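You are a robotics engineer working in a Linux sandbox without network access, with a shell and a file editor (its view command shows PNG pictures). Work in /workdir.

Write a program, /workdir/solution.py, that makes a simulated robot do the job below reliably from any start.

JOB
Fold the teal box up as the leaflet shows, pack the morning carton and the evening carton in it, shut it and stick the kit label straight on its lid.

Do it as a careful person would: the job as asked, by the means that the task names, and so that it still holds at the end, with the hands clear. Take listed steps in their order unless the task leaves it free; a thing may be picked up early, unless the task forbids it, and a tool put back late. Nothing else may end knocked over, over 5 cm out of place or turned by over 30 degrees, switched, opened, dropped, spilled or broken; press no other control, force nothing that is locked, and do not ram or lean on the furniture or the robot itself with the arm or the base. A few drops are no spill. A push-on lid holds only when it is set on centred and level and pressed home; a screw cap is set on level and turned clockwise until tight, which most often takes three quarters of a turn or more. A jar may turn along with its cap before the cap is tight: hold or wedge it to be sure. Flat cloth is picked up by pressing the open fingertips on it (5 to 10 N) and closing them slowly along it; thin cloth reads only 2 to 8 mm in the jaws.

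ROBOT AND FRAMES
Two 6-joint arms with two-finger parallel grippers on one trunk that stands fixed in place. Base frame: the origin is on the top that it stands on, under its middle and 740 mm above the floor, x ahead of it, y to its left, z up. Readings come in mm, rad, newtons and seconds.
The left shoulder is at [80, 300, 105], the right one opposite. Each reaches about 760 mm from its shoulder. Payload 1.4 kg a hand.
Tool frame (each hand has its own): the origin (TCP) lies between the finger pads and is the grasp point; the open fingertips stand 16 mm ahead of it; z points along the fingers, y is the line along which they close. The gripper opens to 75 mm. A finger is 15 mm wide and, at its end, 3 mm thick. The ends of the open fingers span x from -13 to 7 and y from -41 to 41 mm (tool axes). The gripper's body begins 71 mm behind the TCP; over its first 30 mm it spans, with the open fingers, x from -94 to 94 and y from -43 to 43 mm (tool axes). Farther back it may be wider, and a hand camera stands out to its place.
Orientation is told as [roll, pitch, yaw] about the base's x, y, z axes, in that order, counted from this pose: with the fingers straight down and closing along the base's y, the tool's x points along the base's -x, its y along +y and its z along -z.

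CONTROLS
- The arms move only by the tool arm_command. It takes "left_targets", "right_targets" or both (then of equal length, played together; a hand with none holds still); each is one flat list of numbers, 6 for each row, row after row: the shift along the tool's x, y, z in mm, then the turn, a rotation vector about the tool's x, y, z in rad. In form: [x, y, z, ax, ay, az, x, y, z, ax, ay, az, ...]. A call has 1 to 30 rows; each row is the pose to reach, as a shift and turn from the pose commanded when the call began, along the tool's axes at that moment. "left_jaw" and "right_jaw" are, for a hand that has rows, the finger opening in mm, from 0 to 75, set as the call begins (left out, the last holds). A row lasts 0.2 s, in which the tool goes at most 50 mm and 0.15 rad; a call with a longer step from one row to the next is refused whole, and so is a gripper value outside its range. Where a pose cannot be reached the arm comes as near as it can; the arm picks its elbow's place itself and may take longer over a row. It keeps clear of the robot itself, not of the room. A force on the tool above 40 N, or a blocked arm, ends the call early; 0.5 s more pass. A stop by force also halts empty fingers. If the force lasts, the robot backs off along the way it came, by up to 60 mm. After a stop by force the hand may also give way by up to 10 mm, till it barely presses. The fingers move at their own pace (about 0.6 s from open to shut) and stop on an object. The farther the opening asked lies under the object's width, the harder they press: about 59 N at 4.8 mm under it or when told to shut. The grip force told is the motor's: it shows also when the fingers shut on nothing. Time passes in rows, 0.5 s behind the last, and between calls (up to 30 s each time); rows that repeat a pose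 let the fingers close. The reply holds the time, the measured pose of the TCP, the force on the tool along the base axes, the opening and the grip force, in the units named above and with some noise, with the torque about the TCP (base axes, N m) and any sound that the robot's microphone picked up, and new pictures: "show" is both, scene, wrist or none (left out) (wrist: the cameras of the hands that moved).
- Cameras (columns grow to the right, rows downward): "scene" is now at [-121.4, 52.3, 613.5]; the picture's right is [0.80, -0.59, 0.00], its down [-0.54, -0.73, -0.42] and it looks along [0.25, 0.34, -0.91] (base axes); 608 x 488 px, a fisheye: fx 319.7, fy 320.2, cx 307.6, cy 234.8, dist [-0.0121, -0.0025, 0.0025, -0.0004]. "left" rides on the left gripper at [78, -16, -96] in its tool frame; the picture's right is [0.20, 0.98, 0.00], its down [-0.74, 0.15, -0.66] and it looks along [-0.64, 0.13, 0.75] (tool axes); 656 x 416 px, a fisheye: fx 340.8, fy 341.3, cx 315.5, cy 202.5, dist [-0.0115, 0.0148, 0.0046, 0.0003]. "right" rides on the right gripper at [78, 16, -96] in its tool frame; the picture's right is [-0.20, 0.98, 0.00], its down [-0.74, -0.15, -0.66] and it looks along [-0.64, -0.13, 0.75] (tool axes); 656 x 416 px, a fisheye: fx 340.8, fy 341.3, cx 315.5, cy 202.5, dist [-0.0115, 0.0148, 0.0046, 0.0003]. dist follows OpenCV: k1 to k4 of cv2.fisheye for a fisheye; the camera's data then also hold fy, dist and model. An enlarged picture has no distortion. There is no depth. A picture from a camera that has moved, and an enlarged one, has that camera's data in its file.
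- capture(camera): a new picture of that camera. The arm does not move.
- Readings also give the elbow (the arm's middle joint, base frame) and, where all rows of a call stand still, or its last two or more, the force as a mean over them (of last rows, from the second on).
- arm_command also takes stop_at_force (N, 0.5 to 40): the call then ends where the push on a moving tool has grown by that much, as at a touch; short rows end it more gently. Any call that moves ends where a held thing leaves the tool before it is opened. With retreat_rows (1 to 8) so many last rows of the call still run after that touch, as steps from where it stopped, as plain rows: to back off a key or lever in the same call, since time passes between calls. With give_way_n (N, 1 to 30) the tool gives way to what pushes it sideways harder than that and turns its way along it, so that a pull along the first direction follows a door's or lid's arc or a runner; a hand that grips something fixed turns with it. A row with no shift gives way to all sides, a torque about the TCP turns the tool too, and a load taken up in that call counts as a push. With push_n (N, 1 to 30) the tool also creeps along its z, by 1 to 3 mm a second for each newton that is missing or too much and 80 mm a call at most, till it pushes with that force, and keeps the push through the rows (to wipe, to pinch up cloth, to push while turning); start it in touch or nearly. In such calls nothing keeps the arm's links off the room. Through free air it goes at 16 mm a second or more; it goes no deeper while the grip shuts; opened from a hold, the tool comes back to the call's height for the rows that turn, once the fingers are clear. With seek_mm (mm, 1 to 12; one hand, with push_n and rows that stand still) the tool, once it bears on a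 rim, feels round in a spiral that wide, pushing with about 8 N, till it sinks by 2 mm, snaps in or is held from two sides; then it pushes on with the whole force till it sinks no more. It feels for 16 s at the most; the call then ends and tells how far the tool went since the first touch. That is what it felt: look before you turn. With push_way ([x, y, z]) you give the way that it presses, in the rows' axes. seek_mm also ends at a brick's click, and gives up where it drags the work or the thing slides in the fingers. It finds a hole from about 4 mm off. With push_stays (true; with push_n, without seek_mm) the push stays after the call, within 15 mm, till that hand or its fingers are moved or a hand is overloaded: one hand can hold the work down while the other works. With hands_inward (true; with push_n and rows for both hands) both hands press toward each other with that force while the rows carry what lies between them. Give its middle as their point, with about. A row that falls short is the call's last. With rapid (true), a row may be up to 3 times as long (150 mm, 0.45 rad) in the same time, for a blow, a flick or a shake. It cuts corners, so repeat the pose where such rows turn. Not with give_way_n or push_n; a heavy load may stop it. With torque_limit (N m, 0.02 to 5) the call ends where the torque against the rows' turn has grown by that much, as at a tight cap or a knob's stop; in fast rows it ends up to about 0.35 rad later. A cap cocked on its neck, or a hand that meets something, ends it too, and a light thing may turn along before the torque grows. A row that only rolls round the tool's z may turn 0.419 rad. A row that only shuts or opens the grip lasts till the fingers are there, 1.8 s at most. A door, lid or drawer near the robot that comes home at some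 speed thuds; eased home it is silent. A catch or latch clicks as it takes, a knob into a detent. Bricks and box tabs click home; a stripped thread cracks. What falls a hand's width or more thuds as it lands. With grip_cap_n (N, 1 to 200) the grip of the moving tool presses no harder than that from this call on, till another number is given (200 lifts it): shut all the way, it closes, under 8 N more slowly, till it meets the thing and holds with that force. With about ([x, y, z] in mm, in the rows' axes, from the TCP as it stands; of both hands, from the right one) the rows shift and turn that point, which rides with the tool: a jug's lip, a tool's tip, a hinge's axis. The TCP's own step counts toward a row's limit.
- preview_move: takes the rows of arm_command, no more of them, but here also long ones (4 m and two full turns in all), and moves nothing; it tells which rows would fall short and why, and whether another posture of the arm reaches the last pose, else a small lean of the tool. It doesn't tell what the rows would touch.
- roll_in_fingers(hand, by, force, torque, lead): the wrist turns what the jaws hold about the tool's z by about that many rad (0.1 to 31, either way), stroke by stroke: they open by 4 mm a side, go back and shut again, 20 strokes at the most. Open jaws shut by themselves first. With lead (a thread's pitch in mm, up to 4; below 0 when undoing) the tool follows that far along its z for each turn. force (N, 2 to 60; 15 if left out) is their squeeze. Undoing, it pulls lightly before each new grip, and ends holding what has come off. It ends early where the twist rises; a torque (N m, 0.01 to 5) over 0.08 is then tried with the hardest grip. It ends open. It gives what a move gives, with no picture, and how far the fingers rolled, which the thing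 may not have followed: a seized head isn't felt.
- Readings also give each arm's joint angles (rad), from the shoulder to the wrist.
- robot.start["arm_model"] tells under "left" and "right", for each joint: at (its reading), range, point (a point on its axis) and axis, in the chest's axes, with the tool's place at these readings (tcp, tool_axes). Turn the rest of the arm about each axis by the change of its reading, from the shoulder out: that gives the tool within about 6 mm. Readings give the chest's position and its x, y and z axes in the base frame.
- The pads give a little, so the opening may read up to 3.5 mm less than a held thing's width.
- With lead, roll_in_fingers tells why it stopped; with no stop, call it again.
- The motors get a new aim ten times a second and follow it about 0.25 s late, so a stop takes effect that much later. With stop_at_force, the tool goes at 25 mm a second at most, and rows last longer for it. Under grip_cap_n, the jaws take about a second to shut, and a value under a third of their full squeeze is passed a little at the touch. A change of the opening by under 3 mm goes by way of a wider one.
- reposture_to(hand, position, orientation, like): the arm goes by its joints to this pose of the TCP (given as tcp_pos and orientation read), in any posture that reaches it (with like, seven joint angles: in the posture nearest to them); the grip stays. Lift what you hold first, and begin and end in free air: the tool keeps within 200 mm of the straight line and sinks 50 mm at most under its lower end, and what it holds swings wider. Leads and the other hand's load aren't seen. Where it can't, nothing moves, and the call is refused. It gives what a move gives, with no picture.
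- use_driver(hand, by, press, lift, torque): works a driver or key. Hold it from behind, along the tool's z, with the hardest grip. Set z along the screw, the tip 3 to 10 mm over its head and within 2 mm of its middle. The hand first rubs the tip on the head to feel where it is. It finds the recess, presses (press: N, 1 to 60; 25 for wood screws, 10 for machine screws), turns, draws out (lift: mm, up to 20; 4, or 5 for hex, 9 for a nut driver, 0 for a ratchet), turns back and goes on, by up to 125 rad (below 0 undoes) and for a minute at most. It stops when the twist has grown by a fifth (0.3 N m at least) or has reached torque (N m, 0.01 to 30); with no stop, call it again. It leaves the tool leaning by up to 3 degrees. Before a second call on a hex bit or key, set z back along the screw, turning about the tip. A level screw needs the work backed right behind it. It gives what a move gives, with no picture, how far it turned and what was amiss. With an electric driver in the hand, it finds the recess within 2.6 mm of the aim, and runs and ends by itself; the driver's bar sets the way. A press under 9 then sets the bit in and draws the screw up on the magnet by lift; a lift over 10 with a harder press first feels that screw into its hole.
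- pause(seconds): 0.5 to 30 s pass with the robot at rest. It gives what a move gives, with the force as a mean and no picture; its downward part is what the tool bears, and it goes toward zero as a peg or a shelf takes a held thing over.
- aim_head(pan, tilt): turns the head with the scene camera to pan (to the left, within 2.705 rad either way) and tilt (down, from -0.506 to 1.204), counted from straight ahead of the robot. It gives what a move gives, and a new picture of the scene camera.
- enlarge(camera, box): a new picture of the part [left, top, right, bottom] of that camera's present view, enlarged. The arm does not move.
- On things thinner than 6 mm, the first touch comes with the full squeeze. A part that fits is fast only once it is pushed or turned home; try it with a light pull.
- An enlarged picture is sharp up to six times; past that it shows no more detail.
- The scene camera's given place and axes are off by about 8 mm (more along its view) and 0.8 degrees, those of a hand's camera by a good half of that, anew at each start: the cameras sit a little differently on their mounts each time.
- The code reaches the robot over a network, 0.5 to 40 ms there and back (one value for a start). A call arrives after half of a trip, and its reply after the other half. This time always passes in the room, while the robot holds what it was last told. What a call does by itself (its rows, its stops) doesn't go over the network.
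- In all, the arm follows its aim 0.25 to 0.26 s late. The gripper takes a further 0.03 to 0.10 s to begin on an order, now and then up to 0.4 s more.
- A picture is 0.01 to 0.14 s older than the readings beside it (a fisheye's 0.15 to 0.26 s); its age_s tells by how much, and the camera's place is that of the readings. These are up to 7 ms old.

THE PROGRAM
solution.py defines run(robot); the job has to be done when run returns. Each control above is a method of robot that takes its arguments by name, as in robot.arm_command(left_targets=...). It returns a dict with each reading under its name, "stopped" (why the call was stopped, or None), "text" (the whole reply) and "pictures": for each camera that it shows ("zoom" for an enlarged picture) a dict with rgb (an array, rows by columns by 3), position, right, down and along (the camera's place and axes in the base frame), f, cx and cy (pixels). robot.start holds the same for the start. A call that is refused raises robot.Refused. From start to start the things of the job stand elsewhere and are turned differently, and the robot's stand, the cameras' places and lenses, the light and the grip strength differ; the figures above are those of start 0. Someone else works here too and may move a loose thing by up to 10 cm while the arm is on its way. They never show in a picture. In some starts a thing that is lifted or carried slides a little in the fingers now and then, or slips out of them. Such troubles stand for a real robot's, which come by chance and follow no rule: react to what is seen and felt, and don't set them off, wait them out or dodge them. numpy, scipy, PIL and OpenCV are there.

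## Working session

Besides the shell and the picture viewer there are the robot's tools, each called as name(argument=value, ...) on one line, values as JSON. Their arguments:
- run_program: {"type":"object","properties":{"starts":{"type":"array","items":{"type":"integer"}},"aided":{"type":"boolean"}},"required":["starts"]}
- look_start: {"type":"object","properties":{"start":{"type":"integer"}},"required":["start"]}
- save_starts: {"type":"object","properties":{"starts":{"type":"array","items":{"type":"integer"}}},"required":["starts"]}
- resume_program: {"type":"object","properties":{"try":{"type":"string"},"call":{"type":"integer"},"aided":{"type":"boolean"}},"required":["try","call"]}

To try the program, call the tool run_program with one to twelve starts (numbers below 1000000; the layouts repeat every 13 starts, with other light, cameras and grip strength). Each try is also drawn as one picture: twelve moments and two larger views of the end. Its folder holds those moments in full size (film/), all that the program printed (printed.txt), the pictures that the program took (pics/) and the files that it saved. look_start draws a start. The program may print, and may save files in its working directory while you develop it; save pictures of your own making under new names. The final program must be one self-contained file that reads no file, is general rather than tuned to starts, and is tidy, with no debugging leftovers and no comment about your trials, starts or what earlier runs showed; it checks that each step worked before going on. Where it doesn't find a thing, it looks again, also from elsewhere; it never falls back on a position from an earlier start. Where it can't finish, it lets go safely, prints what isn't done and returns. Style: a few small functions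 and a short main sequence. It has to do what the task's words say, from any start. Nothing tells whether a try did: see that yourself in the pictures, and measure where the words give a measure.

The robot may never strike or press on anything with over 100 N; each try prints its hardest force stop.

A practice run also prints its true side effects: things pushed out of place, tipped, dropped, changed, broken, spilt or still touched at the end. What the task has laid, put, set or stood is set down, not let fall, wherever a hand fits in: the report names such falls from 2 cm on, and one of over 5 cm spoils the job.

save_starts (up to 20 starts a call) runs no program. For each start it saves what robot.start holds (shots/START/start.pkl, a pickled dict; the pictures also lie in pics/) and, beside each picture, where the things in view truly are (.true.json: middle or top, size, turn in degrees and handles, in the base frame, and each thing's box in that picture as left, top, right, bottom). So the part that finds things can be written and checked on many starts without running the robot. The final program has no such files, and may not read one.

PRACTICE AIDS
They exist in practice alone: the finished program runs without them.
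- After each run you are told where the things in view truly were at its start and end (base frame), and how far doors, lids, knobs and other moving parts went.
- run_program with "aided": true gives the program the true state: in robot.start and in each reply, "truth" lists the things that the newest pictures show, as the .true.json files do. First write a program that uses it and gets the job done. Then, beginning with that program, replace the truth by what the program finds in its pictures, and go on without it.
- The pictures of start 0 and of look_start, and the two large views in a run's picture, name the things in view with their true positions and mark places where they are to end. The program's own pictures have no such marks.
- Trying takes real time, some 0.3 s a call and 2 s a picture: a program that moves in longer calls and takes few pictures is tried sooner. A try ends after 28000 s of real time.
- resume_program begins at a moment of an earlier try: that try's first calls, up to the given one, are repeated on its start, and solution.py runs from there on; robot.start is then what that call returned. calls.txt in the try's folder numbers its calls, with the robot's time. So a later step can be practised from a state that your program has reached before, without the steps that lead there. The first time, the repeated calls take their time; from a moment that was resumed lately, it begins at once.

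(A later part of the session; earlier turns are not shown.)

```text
truly, at the end (base frame, mm): teal box middle [250.0, -53.0, 2.0], turned -86.0 degrees; kit label middle [258.0, -74.0, 60.0], turned -85.0 degrees; label feeder middle [229.0, -486.0, 38.0], turned -121.0 degrees; teal box right wall top middle [257.0, -138.0, 60.0], turned to 91.6 degrees (shut 90.0, open 0.0); teal box right outer wall middle [257.0, -141.0, 31.0], turned to 89.5 degrees (shut 90.0, open 0.0); teal box right back ear middle [287.0, -135.0, 31.0], turned to 89.4 degrees (shut 90.0, open 0.0); teal box right inner wall middle [256.0, -134.0, 32.0], turned to 87.7 degrees (shut 90.0, open 0.0); teal box right lid wing middle [261.0, -127.0, 37.0], turned to 95.1 degrees (shut 90.0, open 0.0); teal box right front ear middle [225.0, -140.0, 32.0], turned to 89.4 degrees (shut 90.0, open 0.0); box leaflet middle [506.0, -97.0, 133.0], turned -88.0 degrees; teal box lid middle [254.0, -52.0, 58.0], turned to 95.1 degrees (shut 90.0, open 0.0); teal box back wall middle [303.0, -49.0, 31.0], turned to 87.5 degrees (shut 90.0, open 0.0); teal box left wall top middle [244.0, 32.0, 61.0], turned to 89.4 degrees (shut 90.0, open 0.0); teal box tuck flap middle [203.0, -56.0, 30.0], turned to 83.9 degrees (shut 90.0, open 0.0); teal box front wall middle [196.0, -57.0, 31.0], turned to 83.9 degrees (shut 90.0, open 0.0); teal box left outer wall middle [244.0, 36.0, 31.0], turned to 89.5 degrees (shut 90.0, open 0.0)
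truly, parts that move: teal box tuck flap turns from 90 (shut) to 0 (open) degrees: -0 at the start, -1 to 103.8 on the way, 83.9 at the end; teal box lid turns from 90 (shut) to 0 (open) degrees: -0 at the start, -3.3 to 95.4 on the way, 95.1 at the end; teal box right lid wing turns from 90 (shut) to 0 (open) degrees: 0 at the start, -0.1 to 164 on the way, 95.1 at the end; teal box left lid wing turns from 90 (shut) to 0 (open) degrees: 0 at the start, 0 to 165.7 on the way, 96 at the end; teal box back wall turns from 90 (shut) to 0 (open) degrees: -0 at the start, -0 to 94.8 on the way, 87.5 at the end; teal box right back ear turns from 90 (shut) to 0 (open) degrees: 0 at the start, -10.1 to 150.2 on the way, 89.4 at the end; teal box left back ear turns from 90 (shut) to 0 (open) degrees: 0 at the start, -1.9 to 153.9 on the way, 89.4 at the end; teal box left inner wall turns from 90 (shut) to 0 (open) degrees: -0 at the start, -0 to 98.3 on the way, 89.9 at the end
At 199 s: the finger slips off the card's edge
At 332 s: stopped in row 6 (left hand): the force on the tool passed its limit at 40 N (the readings
At 813 s: the front and the back wall do not stand upright

start 111: the program ran to its end; ended at 1501 s after 588 calls; force stops 0; side effects: none; picture: runs/088_start111/film.png
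truly, at the start (base frame, mm): teal box middle [190.0, 196.0, 2.0], turned 79.0 degrees; morning carton middle [204.0, -224.0, 9.0], turned -160.0 degrees; teal box inside top [186.0, 197.0, 3.0], turned 79.0 degrees; evening carton middle [51.0, -125.0, 9.0], turned -166.0 degrees; kit label middle [224.0, 475.0, 75.0], turned 93.0 degrees; teal box right front ear middle [288.0, 287.0, 2.0], turned to -0.0 degrees (shut 90.0, open 0.0); teal box front wall middle [269.0, 181.0, 2.0], turned to -0.0 degrees (shut 90.0, open 0.0); teal box right wall top middle [218.0, 345.0, 2.0], turned to -0.0 degrees (shut 90.0, open 0.0); teal box right outer wall middle [212.0, 312.0, 2.0], turned to 0.0 degrees (shut 90.0, open 0.0); teal box right inner wall middle [224.0, 376.0, 2.0], turned to -0.0 degrees (shut 90.0, open 0.0); teal box left front ear middle [248.0, 76.0, 2.0], turned to -0.0 degrees (shut 90.0, open 0.0); teal box right back ear middle [132.0, 317.0, 2.0], turned to 0.0 degrees (shut 90.0, open 0.0); label feeder middle [184.0, 472.0, 38.0], turned 93.0 degrees; teal box back wall middle [110.0, 212.0, 2.0], turned to 0.0 degrees (shut 90.0, open 0.0); teal box left outer wall middle [168.0, 81.0, 2.0], turned to -0.0 degrees (shut 90.0, open 0.0); teal box left wall top middle [162.0, 48.0, 2.0], turned to -0.0 degrees (shut 90.0, open 0.0)
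truly, at the end (base frame, mm): teal box middle [253.0, 40.0, 2.0], turned -81.0 degrees; kit label middle [253.0, 21.0, 60.0], turned -79.0 degrees; label feeder middle [184.0, 472.0, 38.0], turned 93.0 degrees; teal box left wall top middle [239.0, 124.0, 61.0], turned to 90.9 degrees (shut 90.0, open 0.0); teal box left outer wall middle [238.0, 128.0, 31.0], turned to 89.5 degrees (shut 90.0, open 0.0); teal box left inner wall middle [239.0, 121.0, 32.0], turned to 88.4 degrees (shut 90.0, open 0.0); teal box right wall top middle [266.0, -44.0, 61.0], turned to 88.2 degrees (shut 90.0, open 0.0); teal box right outer wall middle [267.0, -47.0, 31.0], turned to 89.5 degrees (shut 90.0, open 0.0); teal box right inner wall middle [266.0, -40.0, 32.0], turned to 91.1 degrees (shut 90.0, open 0.0); teal box right front ear middle [235.0, -49.0, 32.0], turned to 89.4 degrees (shut 90.0, open 0.0); teal box right lid wing middle [267.0, -33.0, 37.0], turned to 95.6 degrees (shut 90.0, open 0.0); teal box lid middle [254.0, 40.0, 58.0], turned to 92.5 degrees (shut 90.0, open 0.0); teal box back wall middle [303.0, 49.0, 31.0], turned to 90.1 degrees (shut 90.0, open 0.0); teal box tuck flap middle [205.0, 32.0, 30.0], turned to 86.7 degrees (shut 90.0, open 0.0); teal box front wall middle [199.0, 31.0, 31.0], turned to 83.7 degrees (shut 90.0, open 0.0)
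truly, parts that move: teal box right front ear turns from 90 (shut) to 0 (open) degrees: -0 at the start, -0 to 147.5 on the way, 89.4 at the end; teal box front wall turns from 90 (shut) to 0 (open) degrees: -0 at the start, -0.1 to 100.4 on the way, 83.7 at the end; teal box right wall top turns from 90 (shut) to 0 (open) degrees: -0 at the start, -0.2 to 94.9 on the way, 88.2 at the end; teal box right outer wall turns from 90 (shut) to 0 (open) degrees: 0 at the start, 0 to 90.4 on the way, 89.5 at the end; teal box right inner wall turns from 90 (shut) to 0 (open) degrees: -0 at the start, -0.1 to 110.7 on the way, 91.1 at the end; teal box left front ear turns from 90 (shut) to 0 (open) degrees: -0 at the start, -0 to 158.2 on the way, 89.4 at the end; teal box right back ear turns from 90 (shut) to 0 (open) degrees: 0 at the start, -1.3 to 150 on the way, 89.4 at the end; teal box back wall turns from 90 (shut) to 0 (open) degrees: 0 at the start, 0 to 95.2 on the way, 90.1 at the end
At 835 s: the right tab did not click into its slot

start 112: the program ran to its end; ended at 1716 s after 696 calls; force stops 0; side effects: none; picture: runs/088_start112/film.png
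truly, at the start (base frame, mm): teal box middle [219.0, -226.0, 2.0], turned 103.0 degrees; morning carton middle [17.0, -433.0, 9.0], turned -9.0 degrees; teal box inside top [215.0, -227.0, 3.0], turned 103.0 degrees; evening carton middle [87.0, -522.0, 9.0], turned 150.0 degrees; kit label middle [242.0, 86.0, 75.0], turned 81.0 degrees; teal box left front ear middle [320.0, -312.0, 2.0], turned to -0.0 degrees (shut 90.0, open 0.0); teal box front wall middle [297.0, -208.0, 2.0], turned to 0.0 degrees (shut 90.0, open 0.0); teal box left outer wall middle [245.0, -341.0, 2.0], turned to -0.0 degrees (shut 90.0, open 0.0); teal box left wall top middle [253.0, -373.0, 2.0], turned to -0.0 degrees (shut 90.0, open 0.0); teal box left inner wall middle [260.0, -404.0, 2.0], turned to -0.0 degrees (shut 90.0, open 0.0); teal box right front ear middle [272.0, -103.0, 2.0], turned to -0.0 degrees (shut 90.0, open 0.0); teal box back wall middle [140.0, -244.0, 2.0], turned to -0.0 degrees (shut 90.0, open 0.0); label feeder middle [202.0, 92.0, 38.0], turned 81.0 degrees; teal box right outer wall middle [192.0, -111.0, 2.0], turned to -0.0 degrees (shut 90.0, open 0.0); teal box right wall top middle [185.0, -79.0, 2.0], turned to -0.0 degrees (shut 90.0, open 0.0); teal box left lid wing middle [84.0, -358.0, 2.0], turned to 0.0 degrees (shut 90.0, open 0.0)
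truly, at the end (base frame, mm): teal box middle [256.0, -98.0, 2.0], turned -88.0 degrees; kit label middle [263.0, -117.0, 60.0], turned 92.0 degrees; teal box right wall top middle [259.0, -183.0, 61.0], turned to 88.4 degrees (shut 90.0, open 0.0); teal box right back ear middle [291.0, -181.0, 32.0], turned to 89.4 degrees (shut 90.0, open 0.0); teal box right outer wall middle [259.0, -186.0, 31.0], turned to 89.5 degrees (shut 90.0, open 0.0); teal box right lid wing middle [267.0, -173.0, 37.0], turned to 93.0 degrees (shut 90.0, open 0.0); teal box right inner wall middle [259.0, -179.0, 32.0], turned to 90.9 degrees (shut 90.0, open 0.0); teal box right front ear middle [227.0, -184.0, 32.0], turned to 89.4 degrees (shut 90.0, open 0.0); teal box lid middle [263.0, -97.0, 58.0], turned to 97.7 degrees (shut 90.0, open 0.0); teal box back wall middle [310.0, -95.0, 31.0], turned to 84.9 degrees (shut 90.0, open 0.0); teal box tuck flap middle [210.0, -100.0, 30.0], turned to 80.9 degrees (shut 90.0, open 0.0); teal box front wall middle [201.0, -100.0, 31.0], turned to 83.6 degrees (shut 90.0, open 0.0); label feeder middle [202.0, 92.0, 38.0], turned 80.0 degrees; teal box left wall top middle [252.0, -12.0, 61.0], turned to 90.5 degrees (shut 90.0, open 0.0); teal box left outer wall middle [252.0, -9.0, 31.0], turned to 89.5 degrees (shut 90.0, open 0.0)
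truly, parts that move: teal box left front ear turns from 90 (shut) to 0 (open) degrees: -0 at the start, -0 to 142.7 on the way, 89.4 at the end; teal box front wall turns from 90 (shut) to 0 (open) degrees: 0 at the start, -0.1 to 99.9 on the way, 83.6 at the end; teal box left outer wall turns from 90 (shut) to 0 (open) degrees: -0 at the start, -2.5 to 90.4 on the way, 89.5 at the end; teal box left wall top turns from 90 (shut) to 0 (open) degrees: -0 at the start, -1.5 to 99.1 on the way, 90.5 at the end; teal box left inner wall turns from 90 (shut) to 0 (open) degrees: -0 at the start, -1.5 to 95.7 on the way, 88.7 at the end; teal box right front ear turns from 90 (shut) to 0 (open) degrees: -0 at the start, -0 to 151.7 on the way, 89.4 at the end; teal box back wall turns from 90 (shut) to 0 (open) degrees: -0 at the start, -0.1 to 91.3 on the way, 84.9 at the end; teal box right outer wall turns from 90 (shut) to 0 (open) degrees: -0 at the start, -20.3 to 90.4 on the way, 89.5 at the end
At 1060 s: the right hand is blocked

start 113: the program ran to its end; ended at 1498 s after 615 calls; force stops 0; side effects: none; picture: runs/088_start113/film.png
truly, at the start (base frame, mm): teal box middle [137.0, -119.0, 2.0], turned 70.0 degrees; morning carton middle [111.0, -463.0, 9.0], turned -177.0 degrees; teal box inside top [133.0, -118.0, 3.0], turned 70.0 degrees; evening carton middle [230.0, -484.0, 9.0], turned 8.0 degrees; kit label middle [239.0, 150.0, 75.0], turned 51.0 degrees; label feeder middle [207.0, 176.0, 38.0], turned 51.0 degrees; teal box left front ear middle [175.0, -247.0, 2.0], turned to -0.0 degrees (shut 90.0, open 0.0); teal box front wall middle [213.0, -146.0, 2.0], turned to 0.0 degrees (shut 90.0, open 0.0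); teal box right front ear middle [248.0, -45.0, 2.0], turned to -0.0 degrees (shut 90.0, open 0.0); teal box left outer wall middle [97.0, -230.0, 2.0], turned to -0.0 degrees (shut 90.0, open 0.0); teal box right inner wall middle [199.0, 53.0, 2.0], turned to -0.0 degrees (shut 90.0, open 0.0); teal box left wall top middle [86.0, -261.0, 2.0], turned to -0.0 degrees (shut 90.0, open 0.0); teal box left inner wall middle [75.0, -291.0, 2.0], turned to -0.0 degrees (shut 90.0, open 0.0); teal box right wall top middle [188.0, 23.0, 2.0], turned to -0.0 degrees (shut 90.0, open 0.0); teal box right outer wall middle [177.0, -8.0, 2.0], turned to -0.0 degrees (shut 90.0, open 0.0); teal box left back ear middle [26.0, -193.0, 2.0], turned to 0.0 degrees (shut 90.0, open 0.0)
truly, at the end (base frame, mm): teal box middle [255.0, -48.0, 2.0], turned -86.0 degrees; kit label middle [261.0, -67.0, 60.0], turned 94.0 degrees; label feeder middle [208.0, 176.0, 38.0], turned 51.0 degrees; teal box right wall top middle [260.0, -133.0, 61.0], turned to 87.3 degrees (shut 90.0, open 0.0); teal box right back ear middle [291.0, -131.0, 31.0], turned to 89.4 degrees (shut 90.0, open 0.0); teal box right outer wall middle [260.0, -136.0, 31.0], turned to 89.5 degrees (shut 90.0, open 0.0); teal box right inner wall middle [260.0, -129.0, 32.0], turned to 92.0 degrees (shut 90.0, open 0.0); teal box right lid wing middle [267.0, -122.0, 37.0], turned to 96.5 degrees (shut 90.0, open 0.0); teal box right front ear middle [228.0, -135.0, 32.0], turned to 89.4 degrees (shut 90.0, open 0.0); teal box lid middle [261.0, -48.0, 58.0], turned to 97.3 degrees (shut 90.0, open 0.0); teal box left wall top middle [249.0, 37.0, 61.0], turned to 86.4 degrees (shut 90.0, open 0.0); teal box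 back wall middle [309.0, -45.0, 31.0], turned to 85.3 degrees (shut 90.0, open 0.0); teal box left outer wall middle [249.0, 40.0, 31.0], turned to 89.5 degrees (shut 90.0, open 0.0); teal box tuck flap middle [209.0, -51.0, 30.0], turned to 81.4 degrees (shut 90.0, open 0.0); teal box front wall middle [200.0, -51.0, 31.0], turned to 83.2 degrees (shut 90.0, open 0.0); teal box left inner wall middle [250.0, 33.0, 32.0], turned to 92.9 degrees (shut 90.0, open 0.0)
truly, parts that move: teal box left front ear turns from 90 (shut) to 0 (open) degrees: -0 at the start, -0 to 148.4 on the way, 89.4 at the end; teal box front wall turns from 90 (shut) to 0 (open) degrees: 0 at the start, 0 to 99.2 on the way, 83.2 at the end; teal box right front ear turns from 90 (shut) to 0 (open) degrees: -0 at the start, -0 to 152.7 on the way, 89.4 at the end; teal box left outer wall turns from 90 (shut) to 0 (open) degrees: -0 at the start, -0.1 to 90.5 on the way, 89.5 at the end; teal box right inner wall turns from 90 (shut) to 0 (open) degrees: -0 at the start, -1.7 to 94.4 on the way, 92 at the end; teal box left wall top turns from 90 (shut) to 0 (open) degrees: -0 at the start, -0.1 to 99.5 on the way, 86.4 at the end; teal box left inner wall turns from 90 (shut) to 0 (open) degrees: -0 at the start, -0 to 100.6 on the way, 92.9 at the end; teal box right wall top turns from 90 (shut) to 0 (open) degrees: -0 at the start, -1.8 to 89.8 on the way, 87.3 at the end
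At 715 s: the front and the back wall do not stand upright

start 114: the program ran to its end; ended at 1245 s after 523 calls; force stops 0; side effects: none; picture: runs/088_start114/film.png
truly, at the start (base frame, mm): teal box middle [262.0, -20.0, 2.0], turned 93.0 degrees; morning carton middle [205.0, -449.0, 9.0], turned 78.0 degrees; teal box inside top [258.0, -20.0, 3.0], turned 93.0 degrees; evening carton middle [261.0, -321.0, 9.0], turned 141.0 degrees; kit label middle [266.0, 375.0, 75.0], turned 127.0 degrees; label feeder middle [234.0, 351.0, 38.0], turned 127.0 degrees; teal box left inner wall middle [273.0, -202.0, 2.0], turned to -0.0 degrees (shut 90.0, open 0.0); teal box left wall top middle [271.0, -170.0, 2.0], turned to -0.0 degrees (shut 90.0, open 0.0); teal box left front ear middle [348.0, -122.0, 2.0], turned to -0.0 degrees (shut 90.0, open 0.0); teal box right inner wall middle [251.0, 163.0, 2.0], turned to -0.0 degrees (shut 90.0, open 0.0); teal box left outer wall middle [269.0, -138.0, 2.0], turned to -0.0 degrees (shut 90.0, open 0.0); teal box right front ear middle [335.0, 92.0, 2.0], turned to -0.0 degrees (shut 90.0, open 0.0); teal box right wall top middle [253.0, 131.0, 2.0], turned to -0.0 degrees (shut 90.0, open 0.0); teal box right outer wall middle [255.0, 98.0, 2.0], turned to -0.0 degrees (shut 90.0, open 0.0); teal box left back ear middle [189.0, -132.0, 2.0], turned to 0.0 degrees (shut 90.0, open 0.0); teal box front wall middle [342.0, -15.0, 2.0], turned to 0.0 degrees (shut 90.0, open 0.0)
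truly, at the end (base frame, mm): teal box middle [259.0, 20.0, 2.0], turned -109.0 degrees; evening carton middle [262.0, 20.0, 29.0], turned -109.0 degrees; kit label middle [250.0, 1.0, 60.0], turned 69.0 degrees; label feeder middle [234.0, 351.0, 38.0], turned 127.0 degrees; teal box left wall top middle [288.0, 101.0, 61.0], turned to 83.6 degrees (shut 90.0, open 0.0); teal box left front ear middle [257.0, 111.0, 32.0], turned to 89.4 degrees (shut 90.0, open 0.0); teal box left outer wall middle [289.0, 104.0, 31.0], turned to 89.5 degrees (shut 90.0, open 0.0); teal box left inner wall middle [286.0, 97.0, 33.0], turned to 95.6 degrees (shut 90.0, open 0.0); teal box left lid wing middle [287.0, 89.0, 37.0], turned to 98.1 degrees (shut 90.0, open 0.0); teal box right wall top middle [231.0, -60.0, 61.0], turned to 86.3 degrees (shut 90.0, open 0.0); teal box right back ear middle [259.0, -70.0, 30.0], turned to 89.4 degrees (shut 90.0, open 0.0); teal box right outer wall middle [230.0, -63.0, 31.0], turned to 89.5 degrees (shut 90.0, open 0.0); teal box right inner wall middle [232.0, -57.0, 32.0], turned to 93.0 degrees (shut 90.0, open 0.0); teal box right lid wing middle [238.0, -51.0, 37.0], turned to 96.6 degrees (shut 90.0, open 0.0); teal box right front ear middle [200.0, -49.0, 32.0], turned to 89.6 degrees (shut 90.0, open 0.0); teal box lid middle [262.0, 19.0, 58.0], turned to 93.9 degrees (shut 90.0, open 0.0)
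truly, parts that move: teal box left inner wall turns from 90 (shut) to 0 (open) degrees: -0 at the start, -3.4 to 99 on the way, 95.6 at the end; teal box left wall top turns from 90 (shut) to 0 (open) degrees: -0 at the start, -4.6 to 99.1 on the way, 83.6 at the end; teal box left front ear turns from 90 (shut) to 0 (open) degrees: -0 at the start, -0 to 149.5 on the way, 89.4 at the end; teal box right inner wall turns from 90 (shut) to 0 (open) degrees: -0 at the start, -0 to 99.6 on the way, 93 at the end; teal box left outer wall turns from 90 (shut) to 0 (open) degrees: -0 at the start, -3.7 to 90.4 on the way, 89.5 at the end; teal box right front ear turns from 90 (shut) to 0 (open) degrees: -0 at the start, -0 to 148.2 on the way, 89.6 at the end; teal box right wall top turns from 90 (shut) to 0 (open) degrees: -0 at the start, -0.1 to 88 on the way, 86.3 at the end; teal box right outer wall turns from 90 (shut) to 0 (open) degrees: -0 at the start, -0 to 90.4 on the way, 89.5 at the end
At 634 s: the front and the back wall do not stand upright

start 115: the program ran to its end; ended at 1316 s after 540 calls; force stops 0; side effects: none; picture: runs/088_start115/film.png
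truly, at the start (base frame, mm): teal box middle [128.0, -96.0, 2.0], turned -88.0 degrees; morning carton middle [9.0, 159.0, 9.0], turned -96.0 degrees; teal box inside top [132.0, -96.0, 3.0], turned -88.0 degrees; evening carton middle [277.0, 137.0, 9.0], turned 154.0 degrees; kit label middle [185.0, -477.0, 75.0], turned -90.0 degrees; box leaflet middle [454.0, -314.0, 133.0], turned -103.0 degrees; teal box right lid wing middle [292.0, -188.0, 2.0], turned to 0.0 degrees (shut 90.0, open 0.0); teal box right back ear middle [212.0, -200.0, 2.0], turned to 0.0 degrees (shut 90.0, open 0.0); teal box right inner wall middle [135.0, -279.0, 2.0], turned to -0.0 degrees (shut 90.0, open 0.0); label feeder middle [225.0, -477.0, 38.0], turned -90.0 degrees; teal box right wall top middle [134.0, -247.0, 2.0], turned to -0.0 degrees (shut 90.0, open 0.0); teal box right outer wall middle [133.0, -214.0, 2.0], turned to -0.0 degrees (shut 90.0, open 0.0); teal box lid middle [288.0, -89.0, 2.0], turned to -0.0 degrees (shut 90.0, open 0.0); teal box tuck flap middle [364.0, -86.0, 2.0], turned to -0.0 degrees (shut 90.0, open 0.0); teal box back wall middle [209.0, -93.0, 2.0], turned to -0.0 degrees (shut 90.0, open 0.0); teal box right front ear middle [53.0, -207.0, 2.0], turned to -0.0 degrees (shut 90.0, open 0.0)
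truly, at the end (base frame, mm): teal box middle [231.0, 2.0, 2.0], turned -49.0 degrees; kit label middle [242.0, -13.0, 60.0], turned -48.0 degrees; box leaflet middle [454.0, -314.0, 133.0], turned -103.0 degrees; label feeder middle [225.0, -477.0, 38.0], turned -90.0 degrees; teal box right front ear middle [262.0, -83.0, 32.0], turned to 89.7 degrees (shut 90.0, open 0.0); teal box right wall top middle [287.0, -62.0, 61.0], turned to 85.9 degrees (shut 90.0, open 0.0); teal box right outer wall middle [289.0, -65.0, 31.0], turned to 89.5 degrees (shut 90.0, open 0.0); teal box right inner wall middle [284.0, -59.0, 32.0], turned to 93.4 degrees (shut 90.0, open 0.0); teal box right lid wing middle [281.0, -53.0, 37.0], turned to 97.2 degrees (shut 90.0, open 0.0); teal box left wall top middle [176.0, 67.0, 61.0], turned to 87.2 degrees (shut 90.0, open 0.0); teal box back wall middle [270.0, 36.0, 31.0], turned to 91.3 degrees (shut 90.0, open 0.0); teal box left outer wall middle [173.0, 69.0, 31.0], turned to 89.5 degrees (shut 90.0, open 0.0); teal box left lid wing middle [184.0, 59.0, 37.0], turned to 98.7 degrees (shut 90.0, open 0.0); teal box left inner wall middle [178.0, 64.0, 32.0], turned to 92.1 degrees (shut 90.0, open 0.0); teal box front wall middle [190.0, -34.0, 31.0], turned to 83.0 degrees (shut 90.0, open 0.0); teal box lid middle [231.0, 3.0, 58.0], turned to 91.3 degrees (shut 90.0, open 0.0)
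truly, parts that move: teal box right lid wing turns from 90 (shut) to 0 (open) degrees: 0 at the start, -0.8 to 167.6 on the way, 97.2 at the end; teal box right back ear turns from 90 (shut) to 0 (open) degrees: 0 at the start, -4.4 to 151 on the way, 89.5 at the end; teal box right inner wall turns from 90 (shut) to 0 (open) degrees: -0 at the start, -0 to 98 on the way, 93.4 at the end; teal box right wall top turns from 90 (shut) to 0 (open) degrees: -0 at the start, -0 to 99.3 on the way, 85.9 at the end; teal box right outer wall turns from 90 (shut) to 0 (open) degrees: -0 at the start, -0 to 90.4 on the way, 89.5 at the end; teal box lid turns from 90 (shut) to 0 (open) degrees: -0 at the start, -3.4 to 91.4 on the way, 91.3 at the end; teal box tuck flap turns from 90 (shut) to 0 (open) degrees: -0 at the start, -0 to 114.9 on the way, 88 at the end; teal box back wall turns from 90 (shut) to 0 (open) degrees: -0 at the start, -0 to 94.5 on the way, 91.3 at the end

start 116: the program ran to its end; ended at 1343 s after 538 calls; force stops 0; side effects: none; picture: runs/088_start116/film.png
truly, at the start (base frame, mm): teal box middle [167.0, 159.0, 2.0], turned 84.0 degrees; morning carton middle [244.0, -248.0, 9.0], turned 177.0 degrees; teal box inside top [163.0, 159.0, 3.0], turned 84.0 degrees; evening carton middle [140.0, -160.0, 9.0], turned -37.0 degrees; kit label middle [170.0, 506.0, 75.0], turned 116.0 degrees; teal box right front ear middle [257.0, 258.0, 2.0], turned to -0.0 degrees (shut 90.0, open 0.0); teal box front wall middle [247.0, 151.0, 2.0], turned to 0.0 degrees (shut 90.0, open 0.0); teal box right wall top middle [182.0, 309.0, 2.0], turned to -0.0 degrees (shut 90.0, open 0.0); teal box right inner wall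 middle [185.0, 341.0, 2.0], turned to -0.0 degrees (shut 90.0, open 0.0); teal box right outer wall middle [179.0, 276.0, 2.0], turned to -0.0 degrees (shut 90.0, open 0.0); teal box left front ear middle [236.0, 44.0, 2.0], turned to -0.0 degrees (shut 90.0, open 0.0); teal box right back ear middle [99.0, 274.0, 2.0], turned to 0.0 degrees (shut 90.0, open 0.0); label feeder middle [134.0, 488.0, 38.0], turned 116.0 degrees; teal box back wall middle [86.0, 167.0, 2.0], turned to -0.0 degrees (shut 90.0, open 0.0); teal box left outer wall middle [155.0, 42.0, 2.0], turned to -0.0 degrees (shut 90.0, open 0.0); teal box left inner wall middle [149.0, -23.0, 2.0], turned to -0.0 degrees (shut 90.0, open 0.0)
truly, at the end (base frame, mm): teal box middle [246.0, 44.0, 2.0], turned -84.0 degrees; kit label middle [252.0, 25.0, 60.0], turned -82.0 degrees; label feeder middle [134.0, 488.0, 38.0], turned 116.0 degrees; teal box left wall top middle [237.0, 129.0, 60.0], turned to 93.2 degrees (shut 90.0, open 0.0); teal box left inner wall middle [237.0, 125.0, 31.0], turned to 86.1 degrees (shut 90.0, open 0.0); teal box right wall top middle [255.0, -41.0, 60.0], turned to 91.8 degrees (shut 90.0, open 0.0); teal box lid middle [252.0, 45.0, 58.0], turned to 96.7 degrees (shut 90.0, open 0.0); teal box back wall middle [299.0, 50.0, 31.0], turned to 85.9 degrees (shut 90.0, open 0.0); teal box right outer wall middle [255.0, -44.0, 31.0], turned to 89.5 degrees (shut 90.0, open 0.0); teal box right back ear middle [286.0, -37.0, 31.0], turned to 89.4 degrees (shut 90.0, open 0.0); teal box right inner wall middle [254.0, -37.0, 32.0], turned to 87.5 degrees (shut 90.0, open 0.0); teal box right front ear middle [223.0, -44.0, 32.0], turned to 89.4 degrees (shut 90.0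, open 0.0); teal box right lid wing middle [260.0, -30.0, 37.0], turned to 94.3 degrees (shut 90.0, open 0.0); teal box tuck flap middle [200.0, 39.0, 30.0], turned to 82.1 degrees (shut 90.0, open 0.0); teal box front wall middle [192.0, 38.0, 31.0], turned to 84.4 degrees (shut 90.0, open 0.0); red tray middle [100.0, -690.0, 18.0], turned 90.0 degrees
truly, parts that move: teal box right front ear turns from 90 (shut) to 0 (open) degrees: -0 at the start, -0 to 150.3 on the way, 89.4 at the end; teal box front wall turns from 90 (shut) to 0 (open) degrees: 0 at the start, 0 to 100.5 on the way, 84.4 at the end; teal box right wall top turns from 90 (shut) to 0 (open) degrees: -0 at the start, -0.1 to 99.3 on the way, 91.8 at the end; teal box right inner wall turns from 90 (shut) to 0 (open) degrees: -0 at the start, -0.2 to 95.5 on the way, 87.5 at the end; teal box right outer wall turns from 90 (shut) to 0 (open) degrees: -0 at the start, -0 to 90.4 on the way, 89.5 at the end; teal box left front ear turns from 90 (shut) to 0 (open) degrees: -0 at the start, -0 to 150.4 on the way, 89.4 at the end; teal box right back ear turns from 90 (shut) to 0 (open) degrees: 0 at the start, -1.3 to 149.9 on the way, 89.4 at the end; teal box back wall turns from 90 (shut) to 0 (open) degrees: -0 at the start, -0 to 91.8 on the way, 85.9 at the end
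```

```bash
cp /workdir/final_v5.py /workdir/solution.py
```

```text
(no output)
```

```bash
cd /workdir && cmp solution.py final_v5.py && echo same && python3 -c "
import ast,sys
s=open('solution.py').read(); ast.parse(s); print(len(s.splitlines()),'lines')
import importlib.util
sp=importlib.util.spec_from_file_location('s','solution.py'); m=importlib.util.module_from_spec(sp); sp.loader.exec_module(m); print(callable(m.run))
"; grep -n -i -E "truth|open\(|imwrite|\.save\(|pickle|start [0-9]|run [0-9]" solution.py | head; tail -45 solution.py; ls runs/088_start105 runs/088_start105/pics | tail -30
```

```text
same
2378 lines
True
            for arm in rig.arms.values():
                arm.load = []
            return rig.park()
        except Trouble:
            if tried:
                arm = rig.arms[rig.mover]
                arm.trail = [(inverse(rig.box) @ shift(20 * tried, 0, 70) @ arm.goal, arm.jaw)] * (tried < 3)


def persist(rig, stage, *arguments, panels=(), tries=4):
    """Does a stage of the job; after a mishap it lets go, looks at the box and at these panels and takes the stage up again."""
    for tried in range(tries):
        try:
            if tried and rig.borders is not None:
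                locate(rig, panels)
            return stage(rig, *arguments)
        except MISHAPS as mishap:
            print(f"At {rig.state['clock']:.0f} s: {str(mishap)[:90]}")
            let_go(rig)
            if tried == tries - 1:
                raise


def fold_up(rig):
    persist(rig, get_bearings)
    persist(rig, fold_walls, panels=["base", "back", "front"], tries=8)
    first, second = first_hand(rig)
    for hand, close in ((first, close_first_side), (second, close_second_side)):
        persist(rig, fold_side, hand, close, panels=side_panels(hand), tries=12)


def run(robot):
    rig, undone = Rig(robot), ["folding the box up", "packing the cartons", "shutting the box", "sticking the label on"]
    try:
        fold_up(rig)
        del undone[0]
        persist(rig, pack_carton, "morning", CARD)
        persist(rig, pack_carton, "evening", CARD + TOPS["morning"])
        del undone[0]
        persist(rig, shut_box, panels=["lid", "left wing", "right wing"], tries=6)
        del undone[0]
        persist(rig, place_label, tries=6)
        rig.check(persist(rig, stick_label) < 6, "the label sticks askew")
    except MISHAPS as mishap:
        print(f"Stopped: {mishap}. Not done: {', '.join(undone)}.")
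356_zoom.json
356_zoom.png
363_zoom.json
363_zoom.png
364_zoom.json
364_zoom.png
371_zoom.json
371_zoom.png
372_zoom.json
372_zoom.png
378_zoom.json
378_zoom.png
379_zoom.json
379_zoom.png
386_zoom.json
386_zoom.png
387_zoom.json
387_zoom.png
393_zoom.json
393_zoom.png
394_zoom.json
394_zoom.png
401_zoom.json
401_zoom.png
402_zoom.json
402_zoom.png
408_zoom.json
408_zoom.png
409_zoom.json
409_zoom.png
```

```bash
cd /workdir && cat runs/088_start105/printed.txt | tail -40; ls runs/088_start105/film
```

```text
At 674 s: the left hand's grasp missed
At 700 s: the left hand's grasp missed
At 723 s: the right hand's grasp missed
At 747 s: the left hand's grasp missed
At 772 s: the right hand's grasp missed
At 797 s: the left hand's grasp missed
At 822 s: the right hand's grasp missed
At 846 s: the left hand's grasp missed
At 870 s: the right hand's grasp missed
At 894 s: the left hand's grasp missed
At 919 s: the right hand's grasp missed
At 944 s: the left hand's grasp missed
Stopped: the left hand's grasp missed. Not done: folding the box up, packing the cartons, shutting the box, sticking the label on.
00_0s.png
01_25s.png
02_58s.png
03_96s.png
04_130s.png
05_188s.png
06_307s.png
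07_463s.png
08_612s.png
09_719s.png
10_848s.png
11_951s.png
```

View /workdir/runs/088_start105/film/11_951s.png

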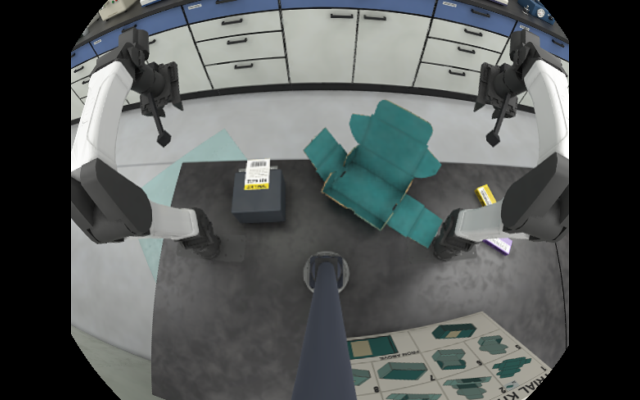

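View /workdir/runs/088_start105/pics/409_zoom.png

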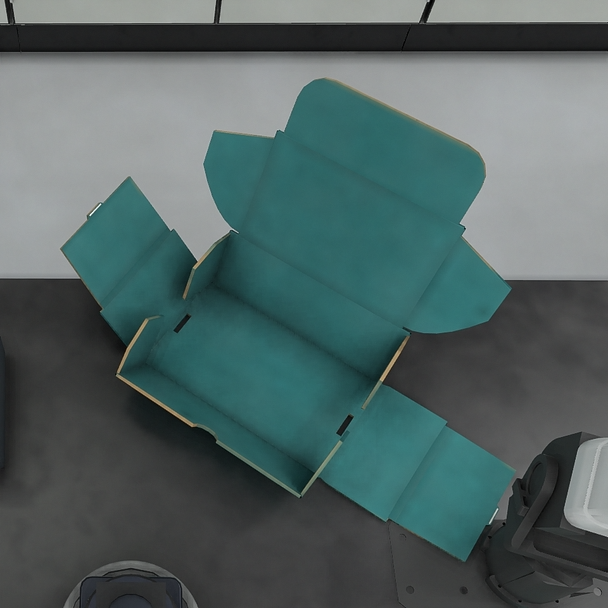

